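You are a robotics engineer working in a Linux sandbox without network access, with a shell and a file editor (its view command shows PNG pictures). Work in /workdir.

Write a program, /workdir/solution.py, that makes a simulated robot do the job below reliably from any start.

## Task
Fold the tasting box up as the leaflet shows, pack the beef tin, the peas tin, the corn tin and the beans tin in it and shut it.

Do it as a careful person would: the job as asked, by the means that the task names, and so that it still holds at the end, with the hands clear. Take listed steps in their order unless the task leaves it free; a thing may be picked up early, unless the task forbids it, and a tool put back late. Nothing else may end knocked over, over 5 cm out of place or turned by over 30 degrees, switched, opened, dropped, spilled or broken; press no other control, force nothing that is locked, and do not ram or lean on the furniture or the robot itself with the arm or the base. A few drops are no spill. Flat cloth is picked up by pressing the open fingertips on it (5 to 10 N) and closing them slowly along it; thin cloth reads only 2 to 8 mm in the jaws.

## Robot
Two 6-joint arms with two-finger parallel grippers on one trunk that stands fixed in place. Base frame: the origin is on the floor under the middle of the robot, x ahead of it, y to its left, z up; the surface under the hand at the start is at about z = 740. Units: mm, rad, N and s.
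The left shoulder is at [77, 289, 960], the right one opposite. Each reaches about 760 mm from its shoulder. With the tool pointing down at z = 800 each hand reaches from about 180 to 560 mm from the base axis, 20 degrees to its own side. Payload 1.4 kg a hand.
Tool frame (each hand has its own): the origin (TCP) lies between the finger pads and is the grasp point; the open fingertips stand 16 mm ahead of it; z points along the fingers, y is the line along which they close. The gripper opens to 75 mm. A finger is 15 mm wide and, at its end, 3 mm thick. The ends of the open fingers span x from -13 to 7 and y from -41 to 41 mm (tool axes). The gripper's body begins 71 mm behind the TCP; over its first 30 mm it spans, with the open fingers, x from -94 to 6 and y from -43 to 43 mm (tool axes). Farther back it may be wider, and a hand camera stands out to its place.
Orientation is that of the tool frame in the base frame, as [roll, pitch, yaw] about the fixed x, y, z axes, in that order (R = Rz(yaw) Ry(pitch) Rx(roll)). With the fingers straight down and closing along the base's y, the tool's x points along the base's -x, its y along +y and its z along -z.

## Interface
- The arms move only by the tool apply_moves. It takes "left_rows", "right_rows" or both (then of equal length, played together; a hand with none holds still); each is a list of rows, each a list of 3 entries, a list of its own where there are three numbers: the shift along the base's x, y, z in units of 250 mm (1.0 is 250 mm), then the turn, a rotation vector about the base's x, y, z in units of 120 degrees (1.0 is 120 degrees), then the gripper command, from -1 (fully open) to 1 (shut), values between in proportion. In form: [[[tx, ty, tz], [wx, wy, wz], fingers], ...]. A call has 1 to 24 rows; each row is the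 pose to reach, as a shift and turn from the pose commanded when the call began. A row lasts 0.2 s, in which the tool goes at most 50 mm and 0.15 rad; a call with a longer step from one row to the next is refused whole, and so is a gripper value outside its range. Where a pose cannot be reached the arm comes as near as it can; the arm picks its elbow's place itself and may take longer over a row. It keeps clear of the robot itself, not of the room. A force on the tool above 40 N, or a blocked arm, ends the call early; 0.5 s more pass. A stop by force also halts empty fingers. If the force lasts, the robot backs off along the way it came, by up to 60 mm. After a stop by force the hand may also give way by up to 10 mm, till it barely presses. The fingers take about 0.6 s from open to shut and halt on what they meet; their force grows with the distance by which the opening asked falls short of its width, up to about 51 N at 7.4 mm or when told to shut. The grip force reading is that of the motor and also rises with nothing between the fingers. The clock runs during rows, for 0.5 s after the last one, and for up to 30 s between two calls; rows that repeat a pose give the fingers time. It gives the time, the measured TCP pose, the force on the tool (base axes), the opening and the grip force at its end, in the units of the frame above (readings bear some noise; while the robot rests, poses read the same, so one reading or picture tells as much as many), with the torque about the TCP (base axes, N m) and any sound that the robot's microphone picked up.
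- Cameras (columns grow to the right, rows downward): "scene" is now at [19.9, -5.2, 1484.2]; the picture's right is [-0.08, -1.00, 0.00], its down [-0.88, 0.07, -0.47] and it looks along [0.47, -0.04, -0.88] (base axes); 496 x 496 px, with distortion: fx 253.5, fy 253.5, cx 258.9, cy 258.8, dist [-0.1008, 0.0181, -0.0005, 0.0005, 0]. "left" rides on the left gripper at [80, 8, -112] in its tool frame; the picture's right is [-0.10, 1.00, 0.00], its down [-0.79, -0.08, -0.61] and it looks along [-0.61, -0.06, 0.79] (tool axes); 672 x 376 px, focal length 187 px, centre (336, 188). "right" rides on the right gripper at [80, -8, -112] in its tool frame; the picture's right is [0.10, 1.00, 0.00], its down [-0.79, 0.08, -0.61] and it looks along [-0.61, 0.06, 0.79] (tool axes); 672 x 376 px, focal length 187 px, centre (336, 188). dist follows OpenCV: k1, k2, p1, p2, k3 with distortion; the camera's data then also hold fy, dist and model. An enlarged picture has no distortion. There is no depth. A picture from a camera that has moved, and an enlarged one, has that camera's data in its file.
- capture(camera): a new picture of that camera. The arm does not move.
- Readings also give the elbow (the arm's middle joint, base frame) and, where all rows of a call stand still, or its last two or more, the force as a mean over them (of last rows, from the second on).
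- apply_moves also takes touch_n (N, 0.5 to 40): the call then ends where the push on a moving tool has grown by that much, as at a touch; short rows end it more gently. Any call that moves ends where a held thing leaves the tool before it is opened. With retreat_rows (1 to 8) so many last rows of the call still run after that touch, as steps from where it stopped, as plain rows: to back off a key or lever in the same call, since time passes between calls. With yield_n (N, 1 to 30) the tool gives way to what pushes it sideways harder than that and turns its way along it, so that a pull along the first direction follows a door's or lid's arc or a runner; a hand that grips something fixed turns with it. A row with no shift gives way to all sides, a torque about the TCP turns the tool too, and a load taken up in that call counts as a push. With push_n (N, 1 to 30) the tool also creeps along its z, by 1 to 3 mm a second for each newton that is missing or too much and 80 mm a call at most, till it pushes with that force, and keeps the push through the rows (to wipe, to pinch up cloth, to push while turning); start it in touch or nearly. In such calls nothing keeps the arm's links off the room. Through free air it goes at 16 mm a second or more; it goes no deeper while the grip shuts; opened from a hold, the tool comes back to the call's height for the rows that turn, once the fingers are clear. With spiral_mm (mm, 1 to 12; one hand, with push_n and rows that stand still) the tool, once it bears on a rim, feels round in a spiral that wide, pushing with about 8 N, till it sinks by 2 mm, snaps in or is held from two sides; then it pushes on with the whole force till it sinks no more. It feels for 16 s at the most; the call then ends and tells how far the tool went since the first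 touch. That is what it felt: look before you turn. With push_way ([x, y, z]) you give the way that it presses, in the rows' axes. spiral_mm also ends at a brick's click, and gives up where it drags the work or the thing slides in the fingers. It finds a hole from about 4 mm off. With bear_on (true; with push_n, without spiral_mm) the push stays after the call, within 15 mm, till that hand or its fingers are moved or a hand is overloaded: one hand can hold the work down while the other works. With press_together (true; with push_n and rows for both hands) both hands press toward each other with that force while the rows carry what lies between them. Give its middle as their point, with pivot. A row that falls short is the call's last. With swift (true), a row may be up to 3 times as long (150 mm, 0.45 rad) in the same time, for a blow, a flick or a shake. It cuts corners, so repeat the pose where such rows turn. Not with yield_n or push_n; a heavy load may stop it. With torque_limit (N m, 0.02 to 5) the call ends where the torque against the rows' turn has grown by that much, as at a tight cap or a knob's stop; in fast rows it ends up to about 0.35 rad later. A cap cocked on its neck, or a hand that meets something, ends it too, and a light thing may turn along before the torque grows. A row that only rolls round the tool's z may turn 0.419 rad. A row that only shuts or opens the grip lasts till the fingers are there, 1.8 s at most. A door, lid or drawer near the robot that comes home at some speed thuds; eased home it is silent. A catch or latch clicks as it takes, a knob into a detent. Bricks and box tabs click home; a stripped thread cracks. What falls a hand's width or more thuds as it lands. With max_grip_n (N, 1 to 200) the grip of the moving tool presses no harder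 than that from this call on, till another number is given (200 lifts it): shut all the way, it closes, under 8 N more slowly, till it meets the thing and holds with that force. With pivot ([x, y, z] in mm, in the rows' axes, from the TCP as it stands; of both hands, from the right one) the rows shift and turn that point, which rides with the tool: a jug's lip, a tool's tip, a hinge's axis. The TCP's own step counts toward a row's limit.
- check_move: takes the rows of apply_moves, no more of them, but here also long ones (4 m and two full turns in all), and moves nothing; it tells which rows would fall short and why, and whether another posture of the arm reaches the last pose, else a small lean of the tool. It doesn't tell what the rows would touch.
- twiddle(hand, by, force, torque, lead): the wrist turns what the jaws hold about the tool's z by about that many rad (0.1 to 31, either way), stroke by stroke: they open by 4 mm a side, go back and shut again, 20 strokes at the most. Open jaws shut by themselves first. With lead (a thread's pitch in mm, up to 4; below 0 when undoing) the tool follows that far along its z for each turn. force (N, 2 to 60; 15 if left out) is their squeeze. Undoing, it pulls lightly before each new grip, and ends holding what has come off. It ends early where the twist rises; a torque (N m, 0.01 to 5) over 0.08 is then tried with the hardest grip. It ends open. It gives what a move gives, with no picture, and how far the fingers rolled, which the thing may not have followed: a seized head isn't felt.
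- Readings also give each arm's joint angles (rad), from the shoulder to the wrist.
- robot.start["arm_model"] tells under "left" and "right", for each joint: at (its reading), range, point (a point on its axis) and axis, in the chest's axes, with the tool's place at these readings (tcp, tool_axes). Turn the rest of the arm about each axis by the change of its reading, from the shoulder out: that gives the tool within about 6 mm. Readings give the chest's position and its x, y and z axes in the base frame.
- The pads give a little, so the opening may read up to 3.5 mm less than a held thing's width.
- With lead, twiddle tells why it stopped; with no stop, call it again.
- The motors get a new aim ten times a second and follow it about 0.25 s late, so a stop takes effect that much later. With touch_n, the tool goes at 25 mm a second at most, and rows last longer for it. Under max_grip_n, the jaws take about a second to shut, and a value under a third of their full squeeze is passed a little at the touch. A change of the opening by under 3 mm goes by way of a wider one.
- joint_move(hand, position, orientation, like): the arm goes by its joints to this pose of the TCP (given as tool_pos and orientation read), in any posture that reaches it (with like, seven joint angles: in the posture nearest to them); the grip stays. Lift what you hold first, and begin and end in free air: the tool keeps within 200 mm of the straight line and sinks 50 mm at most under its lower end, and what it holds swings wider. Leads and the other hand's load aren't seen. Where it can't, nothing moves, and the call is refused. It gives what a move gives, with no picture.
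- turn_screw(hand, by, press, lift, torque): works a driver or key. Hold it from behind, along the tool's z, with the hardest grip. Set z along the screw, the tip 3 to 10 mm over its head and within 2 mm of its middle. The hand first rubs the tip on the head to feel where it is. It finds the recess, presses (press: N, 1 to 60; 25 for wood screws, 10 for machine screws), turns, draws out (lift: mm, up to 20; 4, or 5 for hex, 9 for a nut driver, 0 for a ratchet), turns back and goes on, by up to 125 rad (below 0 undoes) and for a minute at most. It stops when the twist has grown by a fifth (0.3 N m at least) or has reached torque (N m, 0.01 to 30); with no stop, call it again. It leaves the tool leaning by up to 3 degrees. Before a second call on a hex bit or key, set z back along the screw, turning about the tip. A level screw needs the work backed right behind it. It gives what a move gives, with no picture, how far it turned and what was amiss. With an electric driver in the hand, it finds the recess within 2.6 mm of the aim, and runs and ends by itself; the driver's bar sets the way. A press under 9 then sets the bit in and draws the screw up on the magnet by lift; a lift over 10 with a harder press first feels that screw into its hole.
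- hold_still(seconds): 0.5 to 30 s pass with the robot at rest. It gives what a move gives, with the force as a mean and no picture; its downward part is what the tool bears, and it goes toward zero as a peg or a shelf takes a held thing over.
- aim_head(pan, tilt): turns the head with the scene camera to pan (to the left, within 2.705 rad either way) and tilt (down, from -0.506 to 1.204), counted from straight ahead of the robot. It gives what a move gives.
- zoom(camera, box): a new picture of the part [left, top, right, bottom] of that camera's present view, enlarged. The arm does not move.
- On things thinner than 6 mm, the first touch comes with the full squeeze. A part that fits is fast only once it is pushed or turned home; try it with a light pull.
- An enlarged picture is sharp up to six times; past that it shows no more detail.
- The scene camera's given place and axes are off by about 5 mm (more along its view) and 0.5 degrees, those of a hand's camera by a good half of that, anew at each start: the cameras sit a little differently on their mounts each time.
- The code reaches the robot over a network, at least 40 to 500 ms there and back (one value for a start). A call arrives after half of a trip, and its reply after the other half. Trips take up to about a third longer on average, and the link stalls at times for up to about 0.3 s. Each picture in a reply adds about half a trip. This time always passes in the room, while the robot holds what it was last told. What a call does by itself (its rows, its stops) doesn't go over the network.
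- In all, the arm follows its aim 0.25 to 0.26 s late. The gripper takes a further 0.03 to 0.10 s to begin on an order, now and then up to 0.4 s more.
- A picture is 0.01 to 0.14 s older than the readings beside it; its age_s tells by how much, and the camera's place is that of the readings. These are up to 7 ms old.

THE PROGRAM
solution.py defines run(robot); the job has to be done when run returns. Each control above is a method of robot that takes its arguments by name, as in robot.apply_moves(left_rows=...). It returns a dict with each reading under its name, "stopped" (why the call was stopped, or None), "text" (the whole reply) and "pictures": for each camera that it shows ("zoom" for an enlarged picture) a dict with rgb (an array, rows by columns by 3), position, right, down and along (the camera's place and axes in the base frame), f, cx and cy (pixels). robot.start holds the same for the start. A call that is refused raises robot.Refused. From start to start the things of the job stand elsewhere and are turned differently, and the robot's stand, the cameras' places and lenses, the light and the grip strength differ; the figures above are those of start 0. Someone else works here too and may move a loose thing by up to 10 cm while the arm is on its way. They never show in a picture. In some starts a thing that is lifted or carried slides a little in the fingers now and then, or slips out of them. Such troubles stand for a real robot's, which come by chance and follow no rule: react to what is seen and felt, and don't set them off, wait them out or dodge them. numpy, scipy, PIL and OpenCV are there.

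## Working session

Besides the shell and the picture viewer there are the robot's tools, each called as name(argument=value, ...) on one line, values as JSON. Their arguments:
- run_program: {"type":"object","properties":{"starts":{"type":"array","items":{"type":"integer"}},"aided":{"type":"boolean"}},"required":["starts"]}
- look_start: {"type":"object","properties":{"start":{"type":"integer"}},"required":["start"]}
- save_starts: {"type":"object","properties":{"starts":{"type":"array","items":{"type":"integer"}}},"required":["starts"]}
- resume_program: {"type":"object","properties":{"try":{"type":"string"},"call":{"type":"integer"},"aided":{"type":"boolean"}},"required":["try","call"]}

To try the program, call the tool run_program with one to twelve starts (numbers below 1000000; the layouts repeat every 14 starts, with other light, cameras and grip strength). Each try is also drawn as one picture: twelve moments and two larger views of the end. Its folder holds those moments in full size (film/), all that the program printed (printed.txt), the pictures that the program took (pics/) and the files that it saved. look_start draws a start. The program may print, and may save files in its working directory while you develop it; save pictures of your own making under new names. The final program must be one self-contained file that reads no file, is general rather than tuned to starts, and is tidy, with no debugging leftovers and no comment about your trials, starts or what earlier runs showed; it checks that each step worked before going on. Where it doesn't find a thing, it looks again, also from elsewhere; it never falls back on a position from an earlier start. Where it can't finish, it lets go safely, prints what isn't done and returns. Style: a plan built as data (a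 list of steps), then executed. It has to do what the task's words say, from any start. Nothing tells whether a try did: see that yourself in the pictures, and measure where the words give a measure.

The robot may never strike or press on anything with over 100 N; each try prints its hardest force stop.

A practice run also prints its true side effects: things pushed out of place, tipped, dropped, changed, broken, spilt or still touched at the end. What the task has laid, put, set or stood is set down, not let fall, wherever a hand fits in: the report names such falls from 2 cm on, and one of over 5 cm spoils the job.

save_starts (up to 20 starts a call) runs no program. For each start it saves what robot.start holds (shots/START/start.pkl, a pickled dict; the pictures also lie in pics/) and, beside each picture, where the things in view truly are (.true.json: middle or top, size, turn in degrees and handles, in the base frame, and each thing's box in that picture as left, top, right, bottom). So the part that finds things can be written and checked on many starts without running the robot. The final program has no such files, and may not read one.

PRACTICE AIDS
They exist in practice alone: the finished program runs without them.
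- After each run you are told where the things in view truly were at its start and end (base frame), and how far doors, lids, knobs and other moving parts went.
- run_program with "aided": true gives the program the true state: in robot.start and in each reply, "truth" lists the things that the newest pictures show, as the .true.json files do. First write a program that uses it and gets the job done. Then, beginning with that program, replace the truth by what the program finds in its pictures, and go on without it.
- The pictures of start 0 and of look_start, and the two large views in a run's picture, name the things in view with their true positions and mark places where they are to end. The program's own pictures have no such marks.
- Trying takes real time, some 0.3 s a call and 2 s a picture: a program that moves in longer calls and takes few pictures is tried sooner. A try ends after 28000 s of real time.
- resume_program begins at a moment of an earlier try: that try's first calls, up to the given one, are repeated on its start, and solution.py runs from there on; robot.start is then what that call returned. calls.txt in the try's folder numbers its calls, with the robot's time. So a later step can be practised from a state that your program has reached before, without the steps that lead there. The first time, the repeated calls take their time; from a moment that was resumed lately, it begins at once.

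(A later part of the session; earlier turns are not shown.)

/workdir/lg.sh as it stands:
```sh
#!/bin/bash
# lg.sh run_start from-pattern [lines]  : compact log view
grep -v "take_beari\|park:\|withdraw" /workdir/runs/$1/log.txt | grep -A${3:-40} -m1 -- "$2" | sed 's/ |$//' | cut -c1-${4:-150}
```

```bash
cd /workdir; sed -n '/^def shut_lid/,/^# ---/p' runs/073_start14/solution.py; cat src/d_job.py
```

```text
def shut_lid(job):
    """Draw the lid over by a fingertip on the tuck flap, push the flap in behind the front wall
    while the other hand keeps the box from sliding, and press the lid home."""
    hands, hand, helper = job.hands, "right", "left"
    wall, lid, tuck = job.box["back wall"], job.box["lid"], job.box["tuck"]

    def on_tuck(slope, fold, gap=40, radius=20, off=3, u=10, lean=22):
        upright = min(90, max(wall, slope - lid))
        v, w = on_lid(upright, slope - upright, 136)
        way = slope + fold
        point = u, v + radius * cos(way) + off * sin(way), w + radius * sin(way) - off * cos(way)
        return job.box.way(hand, point, pointing(lean, 20), OUTWARD, gap, finger=(0, -1, 0))

    def backstop(u, v, w):
        return job.box.way(helper, (u, v, w), pointing(20, 5), OUTWARD)

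    def on_top(tilt, v, w):
        return job.box.way(hand, (10, v, w), pointing(22, tilt), OUTWARD, 40, finger=(0, 1, 0))

    start = wall + lid
    behind = on_tuck(start, tuck, 0, 12, 32, lean=28)
    hands.approach(hand, behind.backed(70), clearance=230)
    sag = hands.settle(hand, behind) * (0, 0, 1)
    hands.go(hand, on_tuck(start + 4, tuck, 0, 14, 12, lean=28).moved(sag), step=8, rest=1)
    for slope in (50, 65, 80, 95, 110, 125, 140, 152):
        if slope > start + 8:
            hands.go(hand, on_tuck(slope, tuck + 10, np.clip(slope - 65, 0, 40)).moved(sag), step=10, rest=1)
        if slope > start + 8 and slope in (110, 152):
            seen = job.see_box({"back wall": 90, "lid": slope - 90})
            if seen["back wall"] + seen["lid"] < slope - 28:
                raise Hitch("the lid has slipped off the finger")

    hands.go(helper, [backstop(150, 92, 110).opened(0), backstop(40, 92, 40), backstop(0, 92, 14)], rest=1)
    hands.settle(helper, backstop(0, 86, 10), step=5)
    hands.press(helper, 15, bear_on=True)
    job.see_box()

    extra = np.zeros(3)
    for slope, fold, tries in ((156, 72, 1), (157, 88, 2), (158, 107, 4), (164, 107, 3), (168, 101, 2)):
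        way = on_tuck(slope, fold, radius=24, u=6)
        for _ in range(tries):
            hands.go(hand, way.moved(extra), step=5, rest=1, slack=60)
            _, v, w = job.box.axes.T @ (way.point - hands.fingertip(hand, way))
            if max(abs(v), abs(w)) < 1.5:
                break
            push = np.clip(1.6 * v, -8, 8)
            extra = extra + job.box.axes @ (0, push, np.clip(0.8 * w, -8, 8) + 0.35 * push)
    hands.go(hand, hands.aim[hand].moved(0.7 * hands.lag(hand)), step=5, rest=1)

    here = hands.aim[helper]
    hands.go(helper, [here.moved(job.box.vector(helper, step)) for step in ((0, 12, 20), (60, 25, 90))])
    hands.park([helper])
    job.see_box({"lid": 82})
    for stage in ((10, -28, 63), (0, -28, 63), (-10, -27, 62), (-20, -24, 60), (-22, -22, 54)):
        hands.go(hand, on_top(*stage), step=4, rest=1)
    for w in (50, 47, 44, 41, 38):
        hands.go(hand, on_top(-22, -22, w), step=4, rest=1)
        if hands.fingertip(hand, on_top(-22, -22, w))[2] < TABLE + 49:
            break
    hands.go(hand, hands.aim[hand].raised(25), step=4)


# ---------------------------------------------------------------- the plan
# ---------------------------------------------------------------- what the robot knows

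# Balls that cover the hand and wrist: middle in the tool frame, counted from the tip, and radius.
HAND_BALLS = [((-10, 25, -20), 30), ((-10, -25, -20), 30), ((-35, 0, -65), 65), ((-45, 0, -110), 75),
              ((85, 0, -140), 40), ((30, 0, -160), 35), ((-44, 0, -180), 55), ((-44, 0, -250), 85)]
# Poses from which a hand's camera sees the blank: tip, lean, tilt and the camera's side.
SURVEY = [((120, 0, 100), 20, 0, 180), ((50, -10, 60), 22, 0, 180), ((0, -70, 80), 0, 0, 130),
          ((90, 45, 60), 0, 0, 180), ((110, 120, 60), 21, 12, 180), ((30, 120, 130), 20, 20, 270),
          ((30, 50, 120), 20, 45, 270), ((40, 0, 60), 0, 0, 270), ((10, -90, 80), 22, -15, 270),
          ((20, -60, 70), 25, 15, 270), ((20, -130, 60), 0, 18, 260), ((90, -100, 60), 25, 15, 300),
          ((30, -20, 70), 25, 5, 215), ((230, -60, 70), 0, 0, 230), ((250, 20, 80), 0, 0, 275)]


class Eyes:
    """Takes pictures and puts them where the cameras truly are."""

    def __init__(self, hands):
        self.hands, self.whites = hands, {}
        self.head_turn, self.head_shift = np.eye(3), np.zeros(3)
        hands.call("aim_head", pan=0.0, tilt=1.1)
        self.overview = self.capture("scene")

    def capture(self, camera):
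        return self.placed(camera, self.hands.call("capture", camera=camera)["pictures"][camera])

    def zoom(self, points, margin):
        """The head's enlarged picture of the part of the table round these points."""
        pixels = self.overview.project(points.reshape(-1, 3))
        low, high = pixels.min(axis=0), pixels.max(axis=0)
        half = (high - low).max() / 2 + margin * self.overview.scale(points.reshape(-1, 3).mean(axis=0))
        size = self.overview.brightness.shape[0]
        half = int(np.clip(half, size / 12, size / 2))
        left, top = np.clip((low + high) / 2 - half, 0, size - 2 * half).astype(int).tolist()
        reply = self.hands.call("zoom", camera="scene", box=[left, top, left + 2 * half, top + 2 * half])
        return self.placed("scene", reply["pictures"]["zoom"])

    def placed(self, camera, shot):
        picture = Picture(shot)
        picture.colours -= self.whites.setdefault(camera, picture.white())
        if camera == "scene":
            picture.position = self.head_turn @ picture.position + self.head_shift
            picture.axes = self.head_turn @ picture.axes
            self.hide_arms(picture)
        else:
            read = self.hands.reading(camera)
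            picture.fixing = read.axes.T @ (picture.position - read.point), read.axes.T @ picture.axes
            picture.joints, picture.read = self.hands.joints(camera), read
            picture.position, picture.axes = self.hand_camera(camera, picture)
        return picture

    def hand_camera(self, hand, picture):
        arm = self.hands.arms[hand]
        tool, turn = arm.corrected(picture.read, picture.joints, 1), matrix_of(arm.mount[3:])
        return (tool.point + tool.axes @ (turn @ picture.fixing[0] + arm.mount[:3]),
                tool.axes @ turn @ picture.fixing[1])

    def hide_arms(self, picture):
        for hand in HANDS:
            tool = self.hands.actual(hand)
            balls = [(tool.point + tool.axes @ middle, radius) for middle, radius in HAND_BALLS]
            balls += [(middle, 65) for middle in np.linspace(balls[-1][0], self.hands.reply[hand + "_elbow"], 7)]
            for middle, radius in balls:
                cv2.circle(picture.clear, picture.project(middle).astype(int).tolist(),
                           int(radius * picture.scale(middle)), 0, -1)

    def calibrate(self, box, head_view, views):
        """Find the arms' offsets, the camera mounts and head's place that make all views of the
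        flat blank agree. Gives the blank's pose and how many views of each hand were used."""
        arms = self.hands.arms
        priors = np.tile(np.r_[0.012, 0.012, 0.012, 0.05, 0.03, 0.02, [12] * 3, 0.012, [2.5] * 3, [0.005] * 3], 2)

        def adopt(values):
            for hand, part in zip(HANDS, np.split(values[3:] * priors, 2)):
                arms[hand].adopt(part)
            return Box(*(box.pose + values[:3]))

        def gap(blank, seen, position, axes, lever):
            turn = blank.axes @ seen[1] @ axes.T
            return np.r_[blank.origin + blank.axes @ seen[0] + turn @ lever - position - lever, 150 * rotvec(turn)]

        def residuals(values):
            blank = adopt(values)
            gaps = [gap(blank, head_seen, head_view.position, head_view.axes, np.zeros(3)) / [6, 6, 8, 1.3, 1.3, 1.3]]
            for hand, picture, seen in sights:
                position, axes = self.hand_camera(hand, picture)
                gaps.append(gap(blank, seen, position, axes, picture.read.point - position) / 1.1)
            return np.concatenate(gaps + [values[3:]])

        head_seen = camera_over_blank(head_view, box, (16, 8, 4, 3))
        if head_seen is None:
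            raise Hitch("the blank's outline is not clear from the head")
        values, blank = np.zeros(3 + len(priors)), box
        for reaches in ((28, 16, 8, 4, 3), (8, 4, 3)):
            sights = []
            for hand, picture in views:
                picture.position, picture.axes = self.hand_camera(hand, picture)
                if (seen := camera_over_blank(picture, blank, reaches)) is not None:
                    sights.append((hand, picture, seen))
            values = least_squares(residuals, values, loss="soft_l1", f_scale=2, max_nfev=15).x
            blank = adopt(values)
        turn = blank.axes @ head_seen[1] @ head_view.axes.T
        shift = blank.origin + blank.axes @ head_seen[0] - turn @ head_view.position
        self.head_turn, self.head_shift = turn @ self.head_turn, turn @ self.head_shift + shift
        self.overview = self.capture("scene")
        return blank, min(sum(sight[0] == hand for sight in sights) for hand in HANDS)


class Job:
    """The hands, the eyes and what was last seen."""

    def __init__(self, robot):
        self.hands = Hands(robot)
        self.hands.park()
        self.eyes = Eyes(self.hands)
        self.edge = front_edge(self.eyes.overview)
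        self.box = search_box(self.eyes.overview, Box(400, 0, 0), 180)
        self.tins, self.notes, self.locked = {}, {}, {}
        self.tolerance = 6

    def box_pictures(self, *boxes, margin=35):
        corners = np.concatenate([slab.reshape(-1, 3) for box in boxes for slab in box.slabs().values()])
        pictures = [self.eyes.zoom(corners, margin)]
        for picture in pictures:
            front = picture.project(np.array([(x, y, TABLE) for x in (60, self.edge + 5) for y in (-400, 400)]))
            cv2.fillConvexPoly(picture.clear, cv2.convexHull(front.astype(np.int32)), 0)
        return pictures

    def side_view(self):
        """The box from low on its right, where a lid that stands ajar shows against the table."""
        self.hands.approach("right", self.box.way("right", (200, -10, 60), pointing(40), NEAR))
        picture = self.eyes.capture("right")
        self.hands.park()
        table = picture.canvas()
        picture.paint(table, np.array([(x, y, TABLE) for x in (self.edge + 5, 650) for y in (self.box.pose[1] - 150, 560)]))
        picture.clear *= table > 127
        return picture

    def glance(self, shape):
        """The box as it looks while a hand hides much of it and should hold its creases at `shape`."""
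        guesses = [self.box, Box(*self.box.pose, {**self.box.angles, **shape})]
        pictures = self.box_pictures(*guesses)
        return max((fit_box(pictures, guess, dict.fromkeys(shape, 0.5)) for guess in guesses), key=lambda found: found[1])[0]

    def see_box(self, shape=None, views=()):
        """Measure the box's pose and the creases in `shape`, which may have come to the angles
        given there. Search for the box if it is not where it was."""
        shape = {crease: angle for crease, angle in (shape or {}).items() if crease not in self.locked}
        shapes = [self.box.angles] + [{**self.box.angles, **shape}] * bool(shape)
        moved = dict.fromkeys(shape, 0.5)
        if not self.locked:
            moved["back wall"] = 2  # the lid's end may ride up on something flat
        bent = {crease: 5 for crease, angle in self.box.angles.items() if angle and crease not in self.locked}
        for prices in (moved, {**bent, **moved}):
            for search in (False, True):
                guesses = [Box(*self.box.pose, angles) for angles in shapes]
                if search:
                    overview = self.eyes.capture("scene")
                    guesses = [search_box(overview, guess, 60) for guess in guesses]
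                pictures = self.box_pictures(*guesses, margin=80 if search else 35) + list(views)
                box, _ = max((fit_box(pictures, guess, prices) for guess in guesses), key=lambda found: found[1])
                if misfit(pictures[0], box) < self.tolerance:
                    self.box = box
                    return box
        raise Hitch("the box is not seen in the shape it should have")

    def tin_pictures(self, missing):
        """Pictures in which to look for the tins that are still missing, the likeliest first."""
        for sign in (1, -1):
            places = [self.tins[name].centre for name in missing if name in self.tins]
            if places := [place for place in places if sign * place[1] > 0]:
                yield self.eyes.zoom(np.array(places), 110)
        for y in (250, -200):
            yield self.eyes.zoom(np.array([450.0, y, TABLE]), 300)
        for hand in HANDS:
            self.hands.approach(hand, Box(330, 0, 0).way(hand, (260, 0, 150), pointing(), NEAR))
            picture = self.eyes.capture(hand)
            self.hands.park()
            yield picture

    def tin_in(self, picture, name):
        """The tin as the picture shows it, on the table or on the box's floor, or None."""
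        tin = lying_tin(picture, name, TABLE)
        if tin is not None and np.all(np.abs(self.box.local("right", tin.centre)[:2]) < (85, 72)):
            return lying_tin(picture, name, TABLE + CARD)
        return tin

    def see_tins(self, names):
        missing = list(names)
        pictures = self.tin_pictures(missing)
        while missing:
            if (picture := next(pictures, None)) is None:
                raise Hitch(f"the {missing[0]} is not to be seen")
            for name in list(missing):
                if (tin := self.tin_in(picture, name)) is not None:
                    self.tins[name] = tin
                    missing.remove(name)
```

```bash
cd /workdir; grep -n "draw_lid_o:1532" runs/074_start38/log.txt | cut -c1-40; tail -62 runs/074_start38/log.txt | grep -v TIN | sed 's/ beef\[.*//; s/ peas\[.*//; s/ corn\[.*//; s/ beans\[.*//' | cut -c1-150
```

```text
606:[1164] draw_lid_o:1532 r p[64,207,13
662:[1263] draw_lid_o:1532 r p[55,142,21
[1253] slide_box:1072 r p[87,1,31] e[0,1,1] F[0,-1,4] o2 |
[1255] slide_box:1073 r p[88,-22,32] e[0,0,1] F[0,6,5] o2 | box[324,-1,0]
[1257] slide_box:1074 r p[88,-22,32] e[0,0,1] F[0,0,0] o36 |
[1259] park:439 r p[429,-68,179] e[-1,2,-1] F[-2,-1,0] o36 |
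[1261] SEE [320.8,-0.5,-0.2] d[-3.2,0.5,-0.2] mis0.2 RS=90/90 1s
[1263] draw_lid_o:1532 r p[55,142,210] e[4,0,2] F[1,0,2] o75 |
[1265] draw_lid_o:1533 r p[10,155,131] e[0,-3,1] F[3,-4,0] o75 |
[1267] draw_lid_o:1533 r p[10,157,130] e[0,-3,1] F[3,-5,0] o75 |
[1269] draw_lid_o:1534 r p[12,131,121] e[2,-2,-4] F[-2,4,-1] o75 |
[1271] draw_lid_o:1536 r p[9,7,145] e[-1,1,-1] F[-3,4,-1] o75 | BW=80 LID=30
[1272] GLANCE [321.0,-0.5,-0.2] d[-3.0,0.5,-0.2] mis0.2 BW=82/80 LID=26/30
[1274] draw_lid_o:1536 r p[10,-59,94] e[0,4,2] F[1,-1,2] o75 | LID=61
[1275] GLANCE [321.0,-1.0,-0.2] d[-3.0,0.0,-0.2] mis0.5 BW=94/80 LID=59/62
[1277] draw_lid_o:1541 r p[10,-60,93] e[0,3,2] F[-1,1,2] o75 |
[1279] draw_lid_o:1541 r p[10,-62,91] e[-1,4,1] F[-2,3,0] o75 | LID=64
[1281] draw_lid_o:1542 r p[10,-51,94] e[-1,-1,3] F[1,-1,1] o44 | LID=69 TK=68 box[316,-2,-1]
[1283] shut_lid:1561 l p[-2,93,15] e[-2,1,1] F[-3,-3,1] o0 | BW=85
[1285] shut_lid:1562 l p[-2,90,11] e[-2,1,1] F[0,0,1] o0 |
[1287] shut_lid:1562 l p[0,88,10] e[-2,0,1] F[-3,-1,1] o0 |
[1289] shut_lid:1563 l p[0,90,-3] e[-1,1,-12] F[-4,-5,22] o0 |
[1291] shut_lid:1568 r p[11,-53,91] e[3,-4,-3] F[-2,1,0] o40 | TK=79
[1293] shut_lid:1568 r p[11,-49,87] e[3,-4,-1] F[-1,-2,3] o40 | TK=90
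[1295] shut_lid:1568 r p[11,-43,89] e[3,-4,-1] F[3,-4,0] o40 | TK=100
[1297] shut_lid:1568 r p[11,-42,81] e[3,-7,-2] F[0,-3,3] o40 | LID=71 TK=108
[1299] shut_lid:1568 r p[11,-36,82] e[3,-6,-3] F[3,-4,2] o38 | TK=121
[1301] shut_lid:1568 r p[10,-37,81] e[2,-2,-2] F[-2,0,1] o38 | LID=69 TK=123
[1303] shut_lid:1568 r p[10,-39,82] e[2,0,-1] F[-2,3,0] o40 | TK=117
[1305] shut_lid:1568 r p[11,-42,71] e[3,-1,2] F[1,-1,4] o40 | LID=76 TK=114
[1307] shut_lid:1568 r p[11,-42,67] e[3,-4,-1] F[3,-4,3] o40 | LID=78
[1309] shut_lid:1568 r p[11,-42,68] e[3,-7,-2] F[3,-5,2] o40 |
[1311] shut_lid:1568 r p[11,-44,61] e[3,-6,0] F[1,-3,5] o41 | LID=82 TK=112
[1313] shut_lid:1568 r p[11,-44,59] e[3,-7,-1] F[1,-4,4] o40 |
[1315] shut_lid:1574 r p[11,-45,57] e[1,-3,-3] F[-2,1,-1] o40 | BW=86 LID=84
[1317] shut_lid:1577 l p[-57,120,77] e[2,5,-10] F[0,0,-2] o0 |
[1319] park:439 l p[-429,-72,174] e[1,1,-6] F[1,-2,-1] o0 | box[318,-2,-1]
[1322] shut_lid:1580 r p[7,-41,63] e[-3,6,4] F[2,-2,1] o41 | LID=81 TK=97 box[327,1,-2]
[1324] shut_lid:1580 r p[7,-41,66] e[-3,7,3] F[1,-2,2] o40 | LID=83 TK=92
[1326] shut_lid:1580 r p[9,-41,67] e[-1,6,2] F[2,-2,0] o40 |
[1328] shut_lid:1580 r p[9,-38,67] e[-1,4,0] F[1,-3,1] o40 | LID=87
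[1330] shut_lid:1580 r p[10,-38,63] e[0,2,1] F[1,-3,1] o40 | LID=90 TK=89
[1332] shut_lid:1581 r p[10,-40,83] e[0,0,-3] F[-1,0,-2] o40 |
[1334] withdraw:1663 r p[18,-31,98] e[-1,1,-3] F[0,0,-2] o40 |
[1336] park:439 r p[431,-68,181] e[1,1,1] F[-2,-3,-1] o40 |
[1339] side_view:860 r p[202,-11,62] e[2,-1,2] F[0,0,2] o0 |
[1342] park:439 r p[428,-71,180] e[-1,-2,0] F[0,-1,-2] o0 |
[1344] SEE [324.2,2.5,-1.8] d[-3.8,1.5,0.2] mis0.2 BW=90/87 LID=88/90 TK=73/89 6s
=== press the lid home (call 1344, 2165 s real, 1519 s robot)
=== shut the lid (call 1344, 2165 s real, 1519 s robot)
[1346] press_lid:1588 r p[3,-36,100] e[3,-1,1] F[-1,0,2] o0 |
[1348] press_lid:1590 r p[2,-35,57] e[2,0,2] F[1,0,2] o0 |
[1350] press_lid:1590 r p[1,-36,53] e[1,-1,2] F[1,0,2] o0 |
[1352] press_lid:1590 r p[1,-36,50] e[1,-1,2] F[1,0,2] o0 | LID=92
[1354] press_lid:1590 r p[2,-36,47] e[2,-1,2] F[1,-1,3] o0 | LID=93 TK=86
[1356] press_lid:1593 r p[1,-33,78] e[1,2,-1] F[0,-1,-2] o0 |
[1358] withdraw:1663 r p[5,-33,103] e[-1,2,-1] F[0,0,-2] o0 |
[1360] park:439 r p[431,-58,179] e[-4,3,-1] F[0,-2,-1] o0 |
[1363] side_view:860 r p[201,-10,60] e[1,0,0] F[0,-1,1] o0 |
[1366] park:439 r p[430,-63,179] e[-5,-2,-1] F[0,0,-2] o0 |
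[1368] SEE [324.0,2.2,-1.9] d[-4.0,1.2,0.1] mis0.1 BW=90/87 LID=91/93 TK=69/86 6s
!! The box is folded, packed and shut.
spent {'apply_moves': 1374, 'joint_move': 61, 'aim_head': 1, 'capture': 74, 'zoom': 129, 'check_move': 6} cpu 177
END call 1368, 2202 s real {'LFE': 90, 'LS': 89, 'RFE': 90, 'LBE': 90, 'RS': 89, 'WT': 88, 'IW': 91, 'FW': 89, 'BW': 87, 'LW': 95, 'LID': 93, 'RBE': 8
```

```bash
cd /workdir; ./lg.sh 074_start28 "=== fold in the right back ear" 48 170; echo; ./lg.sh 074_start37 "=== raise the back wall" 60 170
```

```text
=== fold in the right back ear (call 434, 687 s real, 514 s robot)
[436] hold_down:1093 l p[-28,-17,62] e[-3,-2,2] F[0,0,1] o0
[438] hold_down:1094 l p[-27,-15,19] e[-2,0,4] F[0,-2,1] o0
[440] hold_down:1095 l p[-26,-17,-1] e[-1,-2,-16] F[-2,-2,7] o0
[441] SEE [437.0,-4.8,-6.4] d[1.0,3.2,0.6] mis0.6  2s
[443] fold_back_:1202 r p[172,94,90] e[2,-1,2] F[0,1,1] o20
[445] fold_back_:1203 r p[134,94,20] e[2,-1,2] F[1,-4,1] o20
[447] fold_back_:1204 r p[74,40,18] e[0,-2,-2] F[-2,4,-1] o30 | RS=86 RBE=4 box[436,-9,-7]
[449] fold_back_:1206 r p[88,34,18] e[3,-2,-2] F[-4,5,-2] o8
[451] fold_back_:1207 r p[87,34,17] e[2,-2,-3] F[-4,6,-2] o50
[453] fold_back_:1208 r p[82,42,88] e[-3,6,-2] F[0,1,-1] o50
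[462] SEE [437.0,-6.2,-6.6] d[1.0,2.8,0.4] mis0.4 RS=87/87 RBE=3/4 4s
[464] hold_down:1093 l p[-28,-15,62] e[-3,0,2] F[0,-1,1] o0
[466] hold_down:1094 l p[-27,-15,17] e[-2,0,2] F[0,-1,1] o0
[468] hold_down:1095 l p[-27,-16,-1] e[-2,-1,-16] F[-4,0,11] o0
[469] SEE [437.0,-6.2,-6.5] d[1.0,2.8,0.5] mis0.5  3s
[471] fold_back_:1202 r p[171,94,90] e[2,-1,2] F[0,2,1] o20
[473] fold_back_:1203 r p[133,93,20] e[1,-2,3] F[0,0,1] o20
[475] fold_back_:1204 r p[73,43,20] e[-1,1,0] F[-3,5,0] o30
[477] fold_back_:1206 r p[88,33,16] e[3,-3,-4] F[-1,1,-1] o6
[479] fold_back_:1207 r p[87,35,17] e[2,-1,-3] F[-1,0,-1] o50
[481] fold_back_:1208 r p[87,39,89] e[2,3,-1] F[-3,4,0] o50
[490] SEE [436.5,-7.8,-6.7] d[0.5,3.2,0.3] mis0.4 RS=87/86 RBE=3/4 6s
[492] hold_down:1093 l p[-29,-16,61] e[-4,-1,1] F[0,0,1] o0
[494] hold_down:1094 l p[-27,-16,16] e[-2,-1,1] F[-1,1,1] o0
[496] hold_down:1095 l p[-27,-17,-1] e[-2,-2,-16] F[-3,-1,11] o0
[497] SEE [436.5,-7.8,-6.7] d[0.5,3.2,0.3] mis0.5  2s
[499] fold_back_:1202 r p[172,94,88] e[2,-1,0] F[0,1,2] o20
[501] fold_back_:1203 r p[134,92,18] e[2,-3,1] F[2,-5,0] o20
[503] fold_back_:1204 r p[74,39,17] e[0,-3,-3] F[-4,6,-2] o30
[505] fold_back_:1206 r p[88,33,17] e[3,-3,-3] F[-4,6,-1] o6
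[507] fold_back_:1207 r p[87,34,18] e[2,-2,-2] F[0,0,-2] o50
[509] fold_back_:1208 r p[81,42,88] e[-4,6,-2] F[-2,5,0] o50
[518] SEE [436.2,-9.2,-6.9] d[1.2,2.8,0.1] mis0.4 RS=87/86 RBE=4/4 4s
!! Not done: fold in the right back ear; fold in the left front ear; fold in the left back ear; raise the front wall; roll the inner wall down into its slots; fold the li
spent {'apply_moves': 499, 'joint_move': 26, 'aim_head': 1, 'capture': 53, 'zoom': 38, 'check_move': 2} cpu 62
END call 518, 841 s real {'RS': 86, 'RBE': 4, 'RFE': 70, 'RW': 1, 'LFE': -8, 'IW': 0, 'WT': 0, 'FW': 0, 'LS': 81, 'LBE': -8, 'BW': 0, 'LW': 0, 'LID': 0, 'TK': 0}

=== raise the back wall (call 819, 1208 s real, 847 s robot)
[821] hold_down:1093 l p[-41,-26,61] e[-3,-4,1] F[1,1,1] o0
[823] hold_down:1094 l p[-39,-24,16] e[-1,-2,1] F[0,0,2] o0
[825] hold_down:1095 l p[-39,-25,5] e[-1,-3,-10] F[0,0,0] o0
[827] hold_down:1095 l p[-39,-24,3] e[0,1,-2] F[-4,-5,18] o0
[828] SEE [323.8,3.0,-0.2] d[1.8,-2.0,-0.2] mis1.1  2s
[830] raise_back:1358 r p[80,190,87] e[-1,-1,3] F[-1,2,1] o30 | box[323,3,0]
[832] raise_back:1359 r p[81,212,19] e[0,-3,0] F[3,-5,1] o30
[834] raise_back:1359 r p[79,218,21] e[-2,1,2] F[3,-6,0] o30
[836] raise_back:1359 r p[83,212,15] e[1,-3,-2] F[-3,4,-1] o30
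[838] raise_back:1360 r p[84,214,17] e[2,-1,0] F[4,-6,1] o2 | RW=90 box[325,2,0]
[840] raise_back:1363 r p[85,198,75] e[2,6,1] F[-1,5,-1] o2 | box[323,1,0]
[842] raise_back:1363 r p[87,158,122] e[4,8,5] F[-1,4,0] o3 | box[309,4,-1]
[844] raise_back:1363 r p[84,108,138] e[2,3,2] F[-2,3,-1] o3 | LBE=84 BW=-5 LID=-5 box[285,5,-1]
[846] raise_back:1363 r p[85,82,146] e[3,6,6] F[-2,4,-1] o3 | LBE=88 BW=4 LID=-3 box[280,6,-1]
[848] raise_back:1363 r p[88,59,146] e[5,7,8] F[0,4,0] o3 | LBE=85 BW=8 LID=1 box[273,9,-4]
[850] raise_back:1364 r p[79,125,115] e[-4,-14,-8] F[0,-7,-3] o3 | LS=90 LBE=91 BW=-12 LID=-6 RW=87 box[279,6,1]
[852] raise_back:1365 r p[81,136,122] e[-1,-4,-1] F[1,-3,0] o30 | LBE=92 BW=-8
[854] raise_back:1366 r p[74,94,174] e[-8,4,2] F[-2,2,1] o30 | BW=-2 LID=-2
[861] SEE [251.0,6.2,-2.2] d[3.0,-1.8,-0.2] mis0.8 BW=0/-0 LBE=87/78 RW=96/87 5s
[862] TIN beef scene [387,310,84] d[3.2,-3.2,0.0,0.0]
[862] TIN peas scene [489,379,101] d[2.8,-5.0,0.0,0.5]
[863] TIN corn scene [382,-236,-44] d[2.8,-0.8,0.0,0.0]
[863] TIN beans scene [506,-267,114] d[1.0,-0.2,0.0,0.0]
[865] slide_box:1070 r p[87,-4,79] e[1,-4,2] F[0,1,1] o36
[867] slide_box:1071 r p[88,-3,32] e[1,-3,0] F[2,-2,1] o36
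[869] slide_box:1071 r p[86,1,32] e[0,-2,0] F[2,-3,1] o36
[871] slide_box:1072 r p[85,1,32] e[-1,-1,0] F[-1,1,4] o2 | box[250,10,-3]
[873] slide_box:1073 r p[88,75,33] e[-1,0,1] F[1,-2,0] o2 | box[323,5,-1]
[875] slide_box:1074 r p[89,75,32] e[0,0,1] F[-1,1,0] o36
[879] SEE [324.0,3.0,-1.6] d[1.0,-2.0,-0.6] mis1.1 LBE=87/78 RS=90/89 RW=96/87 1s
[881] hold_down:1093 l p[-38,-20,59] e[0,2,-1] F[0,0,3] o0
[883] hold_down:1094 l p[-36,-20,15] e[2,2,0] F[0,0,1] o0
[885] hold_down:1095 l p[-36,-20,5] e[2,2,-10] F[-1,0,5] o0
[887] hold_down:1095 l p[-35,-20,4] e[0,0,-1] F[-3,-3,13] o0
[888] SEE [325.2,2.8,-1.6] d[2.2,-1.2,-0.6] mis1.6 LBE=87/78 RW=96/87 2s
[890] raise_back:1358 r p[82,188,86] e[1,-3,1] F[0,1,2] o30 | LID=-0 box[324,3,-1]
[892] raise_back:1359 r p[81,214,19] e[0,-1,0] F[3,-5,1] o30
[894] raise_back:1360 r p[82,217,18] e[1,2,0] F[-3,4,3] o2 | RW=90 box[326,3,-1]
[896] raise_back:1363 r p[84,200,75] e[3,7,0] F[0,6,-1] o2 | box[324,2,-2]
[898] raise_back:1363 r p[87,163,128] e[6,12,9] F[1,6,2] o2 | LID=8 RW=92 box[320,1,-2]
[900] raise_back:1363 r p[87,118,148] e[6,12,10] F[1,6,2] o2 | LID=24
[902] raise_back:1363 r p[87,86,151] e[6,9,9] F[0,4,1] o2 | LID=40 box[318,1,-2]
[904] raise_back:1363 r p[86,60,147] e[5,8,7] F[1,4,2] o2 | LID=52
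[906] raise_back:1364 r p[83,136,123] e[2,-4,-2] F[2,-4,0] o2 | LID=37 box[321,2,0]
[908] raise_back:1365 r p[83,136,124] e[2,-4,-2] F[0,0,0] o30 | BW=3
[910] raise_back:1366 r p[73,96,177] e[-8,5,3] F[-2,1,-2] o30 | box[323,1,0]
[917] SEE [323.0,-0.8,-0.8] d[0.0,-1.8,-0.8] mis0.8 BW=15/3 LID=0/37 LBE=87/79 RW=96/92 5s
[919] hold_down:1093 l p[-40,-24,60] e[-2,-2,0] F[0,0,1] o0
[921] hold_down:1094 l p[-40,-22,17] e[-2,0,2] F[0,-1,2] o0
[923] hold_down:1095 l p[-39,-23,5] e[-1,-1,-10] F[1,1,1] o0
[925] hold_down:1095 l p[-39,-22,3] e[0,0,-2] F[-5,-4,19] o0
[926] SEE [324.2,-1.8,-0.8] d[0.2,-1.8,-0.8] mis1.3 BW=15/3 LID=0/37 LBE=87/79 RW=96/92 2s
[928] raise_back:1358 r p[81,171,116] e[0,-2,0] F[0,0,2] o30 | LID=15 box[325,-1,-1]
[930] raise_back:1359 r p[83,204,55] e[2,-1,1] F[0,-1,1] o30
[932] raise_back:1359 r p[81,206,55] e[2,-1,1] F[3,-5,1] o30
[934] raise_back:1360 r p[83,207,55] e[4,0,1] F[0,2,1] o2
[936] raise_back:1363 r p[83,158,122] e[4,7,4] F[-1,6,0] o2 | LID=28 box[324,-3,-1]
[938] raise_back:1363 r p[83,113,144] e[4,7,7] F[-1,6,0] o2 | LID=40
[940] raise_back:1363 r p[85,87,149] e[6,9,8] F[1,6,2] o3 | LID=47 box[321,-4,-2]
[942] raise_back:1363 r p[87,62,149] e[7,9,9] F[1,5,1] o3 | LID=53 RW=94 box[318,-4,-3]
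```

```bash
cd /workdir; ./lg.sh 074_start41 "=== roll the inner" 110 170
```

```text
=== roll the inner wall down into its slots (call 562, 884 s real, 625 s robot)
=== raise the front wall (call 562, 884 s real, 625 s robot)
[564] hold_side:1258 l p[-111,-6,77] e[-1,-1,2] F[-1,0,1] o45
[565] SEE [436.8,3.8,-2.2] d[-3.2,-2.2,-0.2] mis1.4 LS=79/71 RS=80/71 2s
[567] hold_side:1261 l p[-95,-6,24] e[-2,-1,2] F[0,-1,2] o45
[569] hold_side:1261 l p[-93,-5,22] e[-2,-1,1] F[-2,-5,2] o45
[571] hold_side:1262 l p[-94,-5,21] e[-2,-1,1] F[-2,-4,2] o15
[573] hold_side:1263 l p[-92,-5,22] e[-1,-1,1] F[-1,0,3] o2
[575] hold_side:1264 l p[-92,-6,18] e[0,-2,-2] F[-6,-3,22] o2
[576] SEE [436.8,3.8,-2.2] d[-3.2,-2.2,-0.2] mis1.2 FW=44/42 LS=79/71 RS=80/71 2s
[578] roll_front:1300 r p[35,-168,118] e[5,0,-2] F[2,-2,0] o0
[580] roll_front:1306 r p[29,-141,53] e[-1,-4,-2] F[0,0,-2] o0 | FW=46
[582] roll_front:1307 r p[30,-104,80] e[0,-2,0] F[2,-4,0] o0 | LFE=81 WT=3 FW=68 RFE=81 RS=70 box[441,4,-2]
[584] straighten:1272 l p[-81,-5,22] e[2,1,4] F[-2,-1,13] o2 | LFE=89 LS=92
[586] straighten:1274 l p[-82,-6,21] e[2,0,3] F[-1,2,21] o2
[588] roll_front:1310 r p[31,-84,83] e[1,-3,-1] F[2,-5,1] o0 | IW=4 FW=80 RFE=86
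[590] roll_front:1310 r p[31,-65,83] e[1,-5,0] F[2,-4,1] o0 | IW=5 WT=7 FW=90 RFE=92
[592] roll_front:1311 r p[31,-55,78] e[1,-8,-1] F[3,-5,3] o0 | IW=13 WT=17 RFE=95
[594] roll:1295 r p[30,-59,64] e[0,-2,2] F[2,-1,5] o43 | WT=47 RFE=105 RS=75
[596] roll:1295 r p[30,-54,51] e[0,1,2] F[2,-2,5] o49 | WT=65 RS=83
[598] roll:1295 r p[28,-53,39] e[-2,2,3] F[0,-1,7] o46 | IW=29 WT=68 RFE=100 RS=86
[600] roll:1295 r p[29,-54,35] e[-1,3,4] F[3,-4,6] o38 | IW=43 WT=70 RFE=94
[602] roll:1295 r p[28,-57,28] e[-2,2,5] F[2,0,8] o33 | IW=57
[604] roll:1295 r p[26,-61,24] e[-4,2,6] F[1,0,3] o26 | IW=73 RFE=92 STOP stopped in row 2 (right hand): the held thing left the tool; the commanded pose is now the measu
[606] roll:1295 r p[27,-61,23] e[-3,2,4] F[0,0,5] o26 | WT=72
[608] roll_front:1318 l p[-82,-6,21] e[0,0,-3] F[1,5,18] o2
[610] roll_front:1319 l p[-81,-5,24] e[1,1,0] F[-1,1,0] o30
[612] roll_front:1320 l p[-81,-1,71] e[1,5,-18] F[0,0,-1] o30 | LS=88
[614] SEE [436.8,2.0,-1.6] d[-4.2,-2.0,0.4] mis0.8 WT=90/72 IW=90/74 2s
[616] roll_front:1325 l p[-69,-75,72] e[-6,-6,-3] F[2,2,-1] o0
[618] roll_front:1326 l p[-65,-69,59] e[-2,-1,1] F[2,1,1] o0
[620] roll_front:1326 l p[-64,-69,58] e[-3,-1,1] F[-1,-1,1] o0
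[622] roll_front:1327 l p[-63,-72,46] e[-1,-4,-11] F[-5,2,16] o0 | IW=66 WT=80 FW=88 RFE=89 RS=88
[624] roll_front:1331 r p[26,-59,7] e[-4,5,3] F[1,-2,3] o30 | IW=62 WT=92
[626] roll_front:1333 r p[26,-64,7] e[-4,6,3] F[1,-1,6] o20 | IW=86 WT=80 FW=90
[628] roll_front:1333 r p[26,-65,7] e[-4,5,3] F[-1,1,7] o15 | IW=100 WT=71
[630] roll_front:1333 r p[27,-66,6] e[-3,4,2] F[2,-2,2] o9 | WT=79 box[443,4,0]
[632] roll_front:1333 r p[27,-66,6] e[-3,4,2] F[0,1,5] o9
[634] roll_front:1333 r p[27,-66,6] e[-3,4,2] F[1,1,4] o8
[636] roll_front:1334 r p[26,-66,7] e[-4,4,3] F[0,0,1] o29
[638] roll_front:1337 l p[-61,-70,45] e[2,2,-1] F[-6,2,20] o0 | IW=96 WT=83
[640] roll_front:1331 r p[28,-63,4] e[-2,0,1] F[1,-3,1] o29 | IW=94 WT=85
[642] roll_front:1333 r p[28,-67,3] e[-2,3,1] F[-1,3,1] o18
[644] roll_front:1333 r p[28,-67,3] e[-2,3,1] F[1,-1,0] o12
[646] roll_front:1333 r p[29,-66,3] e[-1,3,0] F[2,-2,0] o9 | WT=87
[648] roll_front:1333 r p[28,-67,3] e[-2,3,1] F[3,-2,1] o9
[650] roll_front:1333 r p[28,-67,3] e[-2,3,1] F[1,3,2] o9
[652] roll_front:1334 r p[30,-74,3] e[0,-4,1] F[1,-1,5] o30 | IW=92
[654] roll_front:1337 l p[-59,-70,44] e[1,-1,-1] F[-8,0,23] o0 | IW=90 WT=90
[656] roll_front:1331 r p[28,-64,8] e[-2,0,1] F[2,-4,1] o30
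[658] roll_front:1333 r p[31,-71,4] e[1,-1,-3] F[-1,3,-1] o18 | box[442,2,-1]
[660] roll_front:1333 r p[31,-70,4] e[1,0,-2] F[2,0,-1] o12
[662] roll_front:1333 r p[31,-69,4] e[1,1,-2] F[1,1,0] o10
[664] roll_front:1333 r p[32,-69,4] e[2,1,-2] F[0,2,0] o9 | box[441,0,-1]
[666] roll_front:1333 r p[32,-69,4] e[2,1,-2] F[0,0,0] o9
[668] roll_front:1334 r p[33,-69,4] e[3,1,-2] F[-1,2,-1] o30
[670] roll_front:1337 l p[-58,-71,44] e[2,-1,0] F[-8,0,24] o0 | IW=88 WT=91
[672] roll_front:1331 r p[32,-66,2] e[2,-2,2] F[3,-4,6] o30
[674] roll_front:1333 r p[30,-67,2] e[0,3,2] F[1,2,5] o18
[676] roll_front:1333 r p[30,-68,2] e[0,2,2] F[-1,2,3] o12 | LFE=91
[678] roll_front:1333 r p[31,-69,2] e[1,1,2] F[1,1,6] o10
[680] roll_front:1333 r p[31,-69,2] e[1,1,2] F[3,-4,6] o9
[682] roll_front:1333 r p[31,-69,2] e[1,1,2] F[5,-3,7] o8
[684] roll_front:1334 r p[31,-75,3] e[1,-5,3] F[1,-2,2] o30
[686] roll_front:1337 l p[-57,-71,44] e[1,0,0] F[-7,2,23] o0
[688] roll_front:1338 r p[53,-66,58] e[-2,4,-2] F[-2,3,0] o30
[690] roll_front:1339 l p[-56,-72,44] e[1,0,0] F[-6,2,20] o0
[700] side_view:860 r p[202,-10,61] e[2,0,1] F[0,-1,1] o0
[705] SEE [438.8,-3.5,-0.9] d[-2.2,-2.5,0.1] mis1.0 FW=91/89 WT=89/92 IW=6/87 8s
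=== raise the front wall (call 705, 1064 s real, 744 s robot)
[707] hold_side:1258 l p[-112,-5,74] e[-2,0,0] F[0,-1,1] o44
[708] SEE [439.2,-2.8,-0.9] d[-1.8,-1.8,0.1] mis0.8 IW=6/87 2s
[710] hold_side:1261 l p[-93,-7,24] e[-1,-1,2] F[-1,0,2] o44
[712] hold_side:1261 l p[-93,-5,21] e[-1,-1,1] F[-2,-5,0] o44
[714] hold_side:1262 l p[-92,-5,22] e[-1,-1,1] F[0,0,0] o14 | box[440,9,-2]
[716] hold_side:1263 l p[-91,-5,22] e[1,-1,1] F[0,-2,2] o2 | LS=90 BW=2 box[443,4,0]
[718] hold_side:1264 l p[-91,-6,17] e[1,-1,-4] F[-7,-2,23] o2 | BW=5
[724] SEE FAILED [439.2,-2.8,-0.9] d[-4.8,-1.8,-0.9] mis6.6 FW=91/89 IW=6/87 BW=0/6 62s
!! roll the inner wall down into its slots: the box is not seen in the shape it should have
[733] side_view:860 r p[202,-10,59] e[2,0,-1] F[0,-2,1] o0
[738] SEE [439.8,1.2,-1.0] d[-2.2,-2.8,-0.0] mis1.0 FW=89/89 WT=89/92 IW=6/87 6s
=== raise the front wall (call 738, 1175 s real, 802 s robot)
[740] hold_side:1258 l p[-111,-5,78] e[-1,0,4] F[0,0,1] o44
[741] SEE [440.5,2.0,-1.0] d[-1.5,-2.0,-0.0] mis0.8 IW=6/87 2s
[743] hold_side:1261 l p[-94,-5,25] e[-2,0,3] F[-1,0,2] o44
[745] hold_side:1261 l p[-93,-5,22] e[-2,1,2] F[1,1,1] o44
[747] hold_side:1262 l p[-91,-5,21] e[0,1,2] F[-2,-4,0] o14 | box[441,13,-2]
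[749] hold_side:1263 l p[-90,-5,22] e[1,1,2] F[1,6,3] o2 | BW=2 box[444,7,0]
[751] hold_side:1264 l p[-89,-6,17] e[2,0,-2] F[-6,1,20] o2 | BW=6
[757] SEE FAILED [440.5,2.0,-1.0] d[-3.5,0.0,-1.0] mis6.3 FW=89/89 IW=6/87 BW=0/6 55s
!! roll the inner wall down into its slots: the box is not seen in the shape it should have
[766] side_view:860 r p[202,-11,59] e[2,-1,-1] F[1,0,1] o0
[771] SEE [440.5,4.0,-0.6] d[-2.5,-3.0,0.4] mis1.0 FW=90/89 WT=89/92 IW=5/87 8s
!! Not done: roll the inner wall down into its slots; fold the lid's right wing; fold the lid's left wing; raise the back wall; fold the tuck flap; pack the beef tin; pac
spent {'apply_moves': 698, 'joint_move': 33, 'aim_head': 1, 'capture': 83, 'zoom': 73, 'check_move': 2} cpu 145
END call 771, 1275 s real {'LFE': 90, 'LS': 90, 'IW': 87, 'WT': 92, 'FW': 89, 'LBE': 94, 'RFE': 90, 'BW': 0, 'RS': 89, 'LW': 1, 'RBE': 90, 'LID': 0, 'TK': 0, 'RW': 1}
```

```bash
cd /workdir; ls runs/074_start41 runs/074_start41/film; grep -c HEARD runs/074_start*/log.txt; grep -h -B3 -A1 HEARD runs/074_start3[13479]/log.txt | cut -c1-130; grep -n "RBE" runs/074_start28/log.txt | cut -c1-150 | head -20;  grep -n "LBE" runs/074_start37/log.txt | cut -c1-150 | head -20
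```

```text
runs/074_start41:
calls.txt
film
film.png
log.txt
pics
printed.txt
rec.pkl
solution.py
state.pkl

runs/074_start41/film:
00_0s.png
01_30s.png
02_69s.png
03_105s.png
04_161s.png
05_225s.png
06_351s.png
07_482s.png
08_624s.png
09_731s.png
10_819s.png
11_857s.png
runs/074_start28/log.txt:0
runs/074_start29/log.txt:1
runs/074_start30/log.txt:0
runs/074_start31/log.txt:2
runs/074_start33/log.txt:1
runs/074_start34/log.txt:1
runs/074_start35/log.txt:1
runs/074_start36/log.txt:1
runs/074_start37/log.txt:1
runs/074_start38/log.txt:1
runs/074_start39/log.txt:1
runs/074_start41/log.txt:0
[647] roll_front:1333 r p[25,-63,8] e[-5,7,3] F[0,0,0] o21 | IW=84 WT=82 box[445,-4,0] STOP stopped in row 2 (right hand): the hel
[649] roll_front:1333 r p[26,-65,6] e[-4,5,2] F[1,-1,0] o21 | IW=82 box[443,-7,-2] STOP stopped in row 1 (right hand): the held th
[651] roll_front:1333 r p[27,-65,6] e[-3,5,2] F[2,-2,1] o19 | IW=88 WT=79
[653] roll_front:1333 r p[28,-68,7] e[-2,2,2] F[0,0,1] o12 | IW=98 WT=81 box[445,-6,-1] STOP stopped in row 2 (right hand): the he
[655] roll_front:1333 r p[28,-68,6] e[-2,1,1] F[1,-1,1] o12 |
--
[1232] withdraw:1663 r p[6,-64,83] e[-2,-21,-17] F[-2,2,2] o40 | LBE=92 BW=40 LID=74 RBE=96 TK=90 box[181,-6,6] beef[214,31,3] pea
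[1234] withdraw:1663 l p[-4,91,96] e[6,6,-7] F[0,0,-1] o0 | RBE=92
[1236] park:439 l p[-8,88,116] e[422,139,-64] F[0,0,1] o0 r p[17,-71,99] e[-413,-12,-81] F[1,0,2] o40 | BW=51 LID=62 TK=72 box[180
[1238] park:439 l p[-425,-49,179] e[5,3,-1] F[1,-2,-1] o0 r p[427,-56,181] e[-3,4,1] F[-1,-2,-2] o40 | box[253,-173,-40] beef[183,
[1242] side_view:860 r p[200,-12,60] e[0,-2,0] F[-1,0,2] o0 |
--
[661] roll_front:1333 r p[26,-67,8] e[-4,3,4] F[-1,-1,6] o8 | IW=110 box[437,-5,-2]
[663] roll_front:1333 r p[26,-67,8] e[-4,3,4] F[2,-3,7] o8 |
[665] roll_front:1333 r p[26,-67,8] e[-4,3,4] F[2,-2,7] o8 |
[667] roll_front:1334 r p[27,-69,6] e[-3,1,2] F[1,-1,1] o30 | WT=82 IW=97 HEARD click, click
[669] roll_front:1338 r p[52,-63,62] e[-3,7,-2] F[-1,0,-2] o30 |
--
[632] roll_front:1333 r p[28,-68,6] e[-2,2,2] F[0,0,4] o9 | IW=108 WT=72
[634] roll_front:1333 r p[29,-68,6] e[-1,2,2] F[0,1,4] o9 |
[636] roll_front:1333 r p[29,-68,6] e[-1,2,2] F[1,-1,5] o9 |
[638] roll_front:1334 r p[28,-69,7] e[-2,1,3] F[0,0,1] o30 | IW=97 WT=82 box[434,10,2] HEARD click, click
[640] roll_front:1338 r p[53,-65,63] e[-2,5,-1] F[-1,0,-2] o30 |
--
[612] roll_front:1333 r p[23,-66,9] e[-7,4,5] F[2,-4,3] o9 | IW=108 WT=72
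[614] roll_front:1333 r p[23,-66,9] e[-7,4,5] F[2,-2,6] o9 | box[441,20,3]
[616] roll_front:1333 r p[23,-66,9] e[-7,4,5] F[1,-1,4] o9 |
[618] roll_front:1334 r p[23,-66,10] e[-7,4,6] F[0,-1,0] o30 | IW=97 WT=82 HEARD click, click
[620] roll_front:1338 r p[50,-63,65] e[-5,7,1] F[0,0,0] o30 |
--
[625] roll_front:1333 r p[28,-67,6] e[-2,3,2] F[2,-2,1] o9 | WT=73
[627] roll_front:1333 r p[28,-67,6] e[-2,3,2] F[1,-1,3] o9 |
[629] roll_front:1333 r p[28,-67,6] e[-2,3,2] F[2,-1,3] o9 |
[631] roll_front:1334 r p[28,-67,6] e[-2,3,2] F[0,0,1] o30 | WT=81 IW=98 HEARD click, click
[633] roll_front:1338 r p[52,-65,61] e[-3,5,-3] F[-2,2,0] o30 |
147:[319] fold_flap:1159 r p[51,-3,27] e[12,-1,2] F[7,-2,12] o20 | RS=138 RBE=-5 RFE=-5
148:[321] fold_flap:1167 r p[49,-4,25] e[11,-2,3] F[7,1,12] o20 | RS=142 RBE=-16 RFE=-16
149:[323] fold_flap:1167 r p[48,-3,23] e[11,-1,4] F[8,-2,14] o20 | RS=145 RBE=-23 RFE=-23
150:[325] fold_flap:1167 r p[47,-4,22] e[10,-2,5] F[8,-1,15] o20 | RS=148 RBE=-30 RFE=-30
151:[327] fold_flap:1167 r p[46,-4,20] e[10,-2,5] F[8,0,16] o20 | RS=151 RBE=-44 RFE=-44
152:[329] fold_flap:1169 r p[101,2,76] e[-1,4,-7] F[0,0,-2] o20 | RS=86 RBE=-26 RFE=-26
156:[338] SEE [438.5,-5.0,-6.2] d[0.5,2.0,-0.2] mis0.5 RS=87/86 RFE=-26/-26 RBE=-25/-26 12s
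214:[447] fold_back_:1204 r p[74,40,18] e[0,-2,-2] F[-2,4,-1] o30 | RS=86 RBE=4 box[436,-9,-7]
221:[462] SEE [437.0,-6.2,-6.6] d[1.0,2.8,0.4] mis0.4 RS=87/87 RBE=3/4 4s
235:[490] SEE [436.5,-7.8,-6.7] d[0.5,3.2,0.3] mis0.4 RS=87/86 RBE=3/4 6s
249:[518] SEE [436.2,-9.2,-6.9] d[1.2,2.8,0.1] mis0.4 RS=87/86 RBE=4/4 4s
252:END call 518, 841 s real {'RS': 86, 'RBE': 4, 'RFE': 70, 'RW': 1, 'LFE': -8, 'IW': 0, 'WT': 0, 'FW': 0, 'LS': 81, 'LBE': -8, 'BW': 0, 'LW': 0, 'LI
165:[351] fold_flap:1159 l p[-52,-5,25] e[-14,-3,1] F[-6,0,9] o20 | LFE=-3 LS=137 LBE=-3
166:[353] fold_flap:1167 l p[-51,-5,24] e[-14,-3,2] F[-6,0,10] o20 | LFE=-8 LS=139 LBE=-8
167:[355] fold_flap:1167 l p[-50,-5,23] e[-14,-3,3] F[-8,-4,11] o20 | LFE=-16 LS=142 LBE=-16
168:[357] fold_flap:1167 l p[-49,-5,22] e[-14,-3,4] F[-8,-2,14] o20 | LFE=-21 LS=144 LBE=-21
169:[359] fold_flap:1167 l p[-48,-5,20] e[-14,-3,5] F[-8,1,16] o20 | LFE=-29 LS=147 LBE=-29
170:[361] fold_flap:1169 l p[-102,3,79] e[0,5,-4] F[1,0,-2] o19 | LFE=-12 LS=82 LBE=-12
174:[370] SEE [436.5,17.0,2.8] d[1.5,-3.0,-0.2] mis1.0 LS=83/82 LFE=-14/-12 LBE=-12/-12 8s
222:[457] fold_back_:1204 l p[-74,41,15] e[-1,-1,-5] F[3,6,-1] o30 | LS=84 LBE=149
223:[459] fold_back_:1206 l p[-85,38,17] e[0,2,-3] F[0,0,-6] o8 | LS=90 LBE=172 box[434,20,3]
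224:[461] fold_back_:1207 l p[-86,38,17] e[-1,2,-3] F[3,5,-1] o50 | LS=83 LBE=145
225:[463] fold_back_:1208 l p[-83,42,86] e[2,6,-4] F[1,1,-2] o50 | LS=75 LBE=94
226:[465] withdraw:1663 r p[31,-10,85] e[-5,6,-18] F[0,1,-2] o0 | LBE=91
229:[472] SEE [435.2,18.0,2.9] d[1.2,-2.0,-0.1] mis1.2 LS=77/75 LBE=87/91 RBE=90/95 4s
424:[844] raise_back:1363 r p[84,108,138] e[2,3,2] F[-2,3,-1] o3 | LBE=84 BW=-5 LID=-5 box[285,5,-1]
425:[846] raise_back:1363 r p[85,82,146] e[3,6,6] F[-2,4,-1] o3 | LBE=88 BW=4 LID=-3 box[280,6,-1]
426:[848] raise_back:1363 r p[88,59,146] e[5,7,8] F[0,4,0] o3 | LBE=85 BW=8 LID=1 box[273,9,-4]
427:[850] raise_back:1364 r p[79,125,115] e[-4,-14,-8] F[0,-7,-3] o3 | LS=90 LBE=91 BW=-12 LID=-6 RW=87 box[279,6,1]
428:[852] raise_back:1365 r p[81,136,122] e[-1,-4,-1] F[1,-3,0] o30 | LBE=92 BW=-8
430:[856] withdraw:1663 l p[-40,-24,86] e[11,4,-17] F[0,0,0] o0 | LBE=78 BW=-0 box[248,8,-2]
432:[861] SEE [251.0,6.2,-2.2] d[3.0,-1.8,-0.2] mis0.8 BW=0/-0 LBE=87/78 RW=96/87 5s
```

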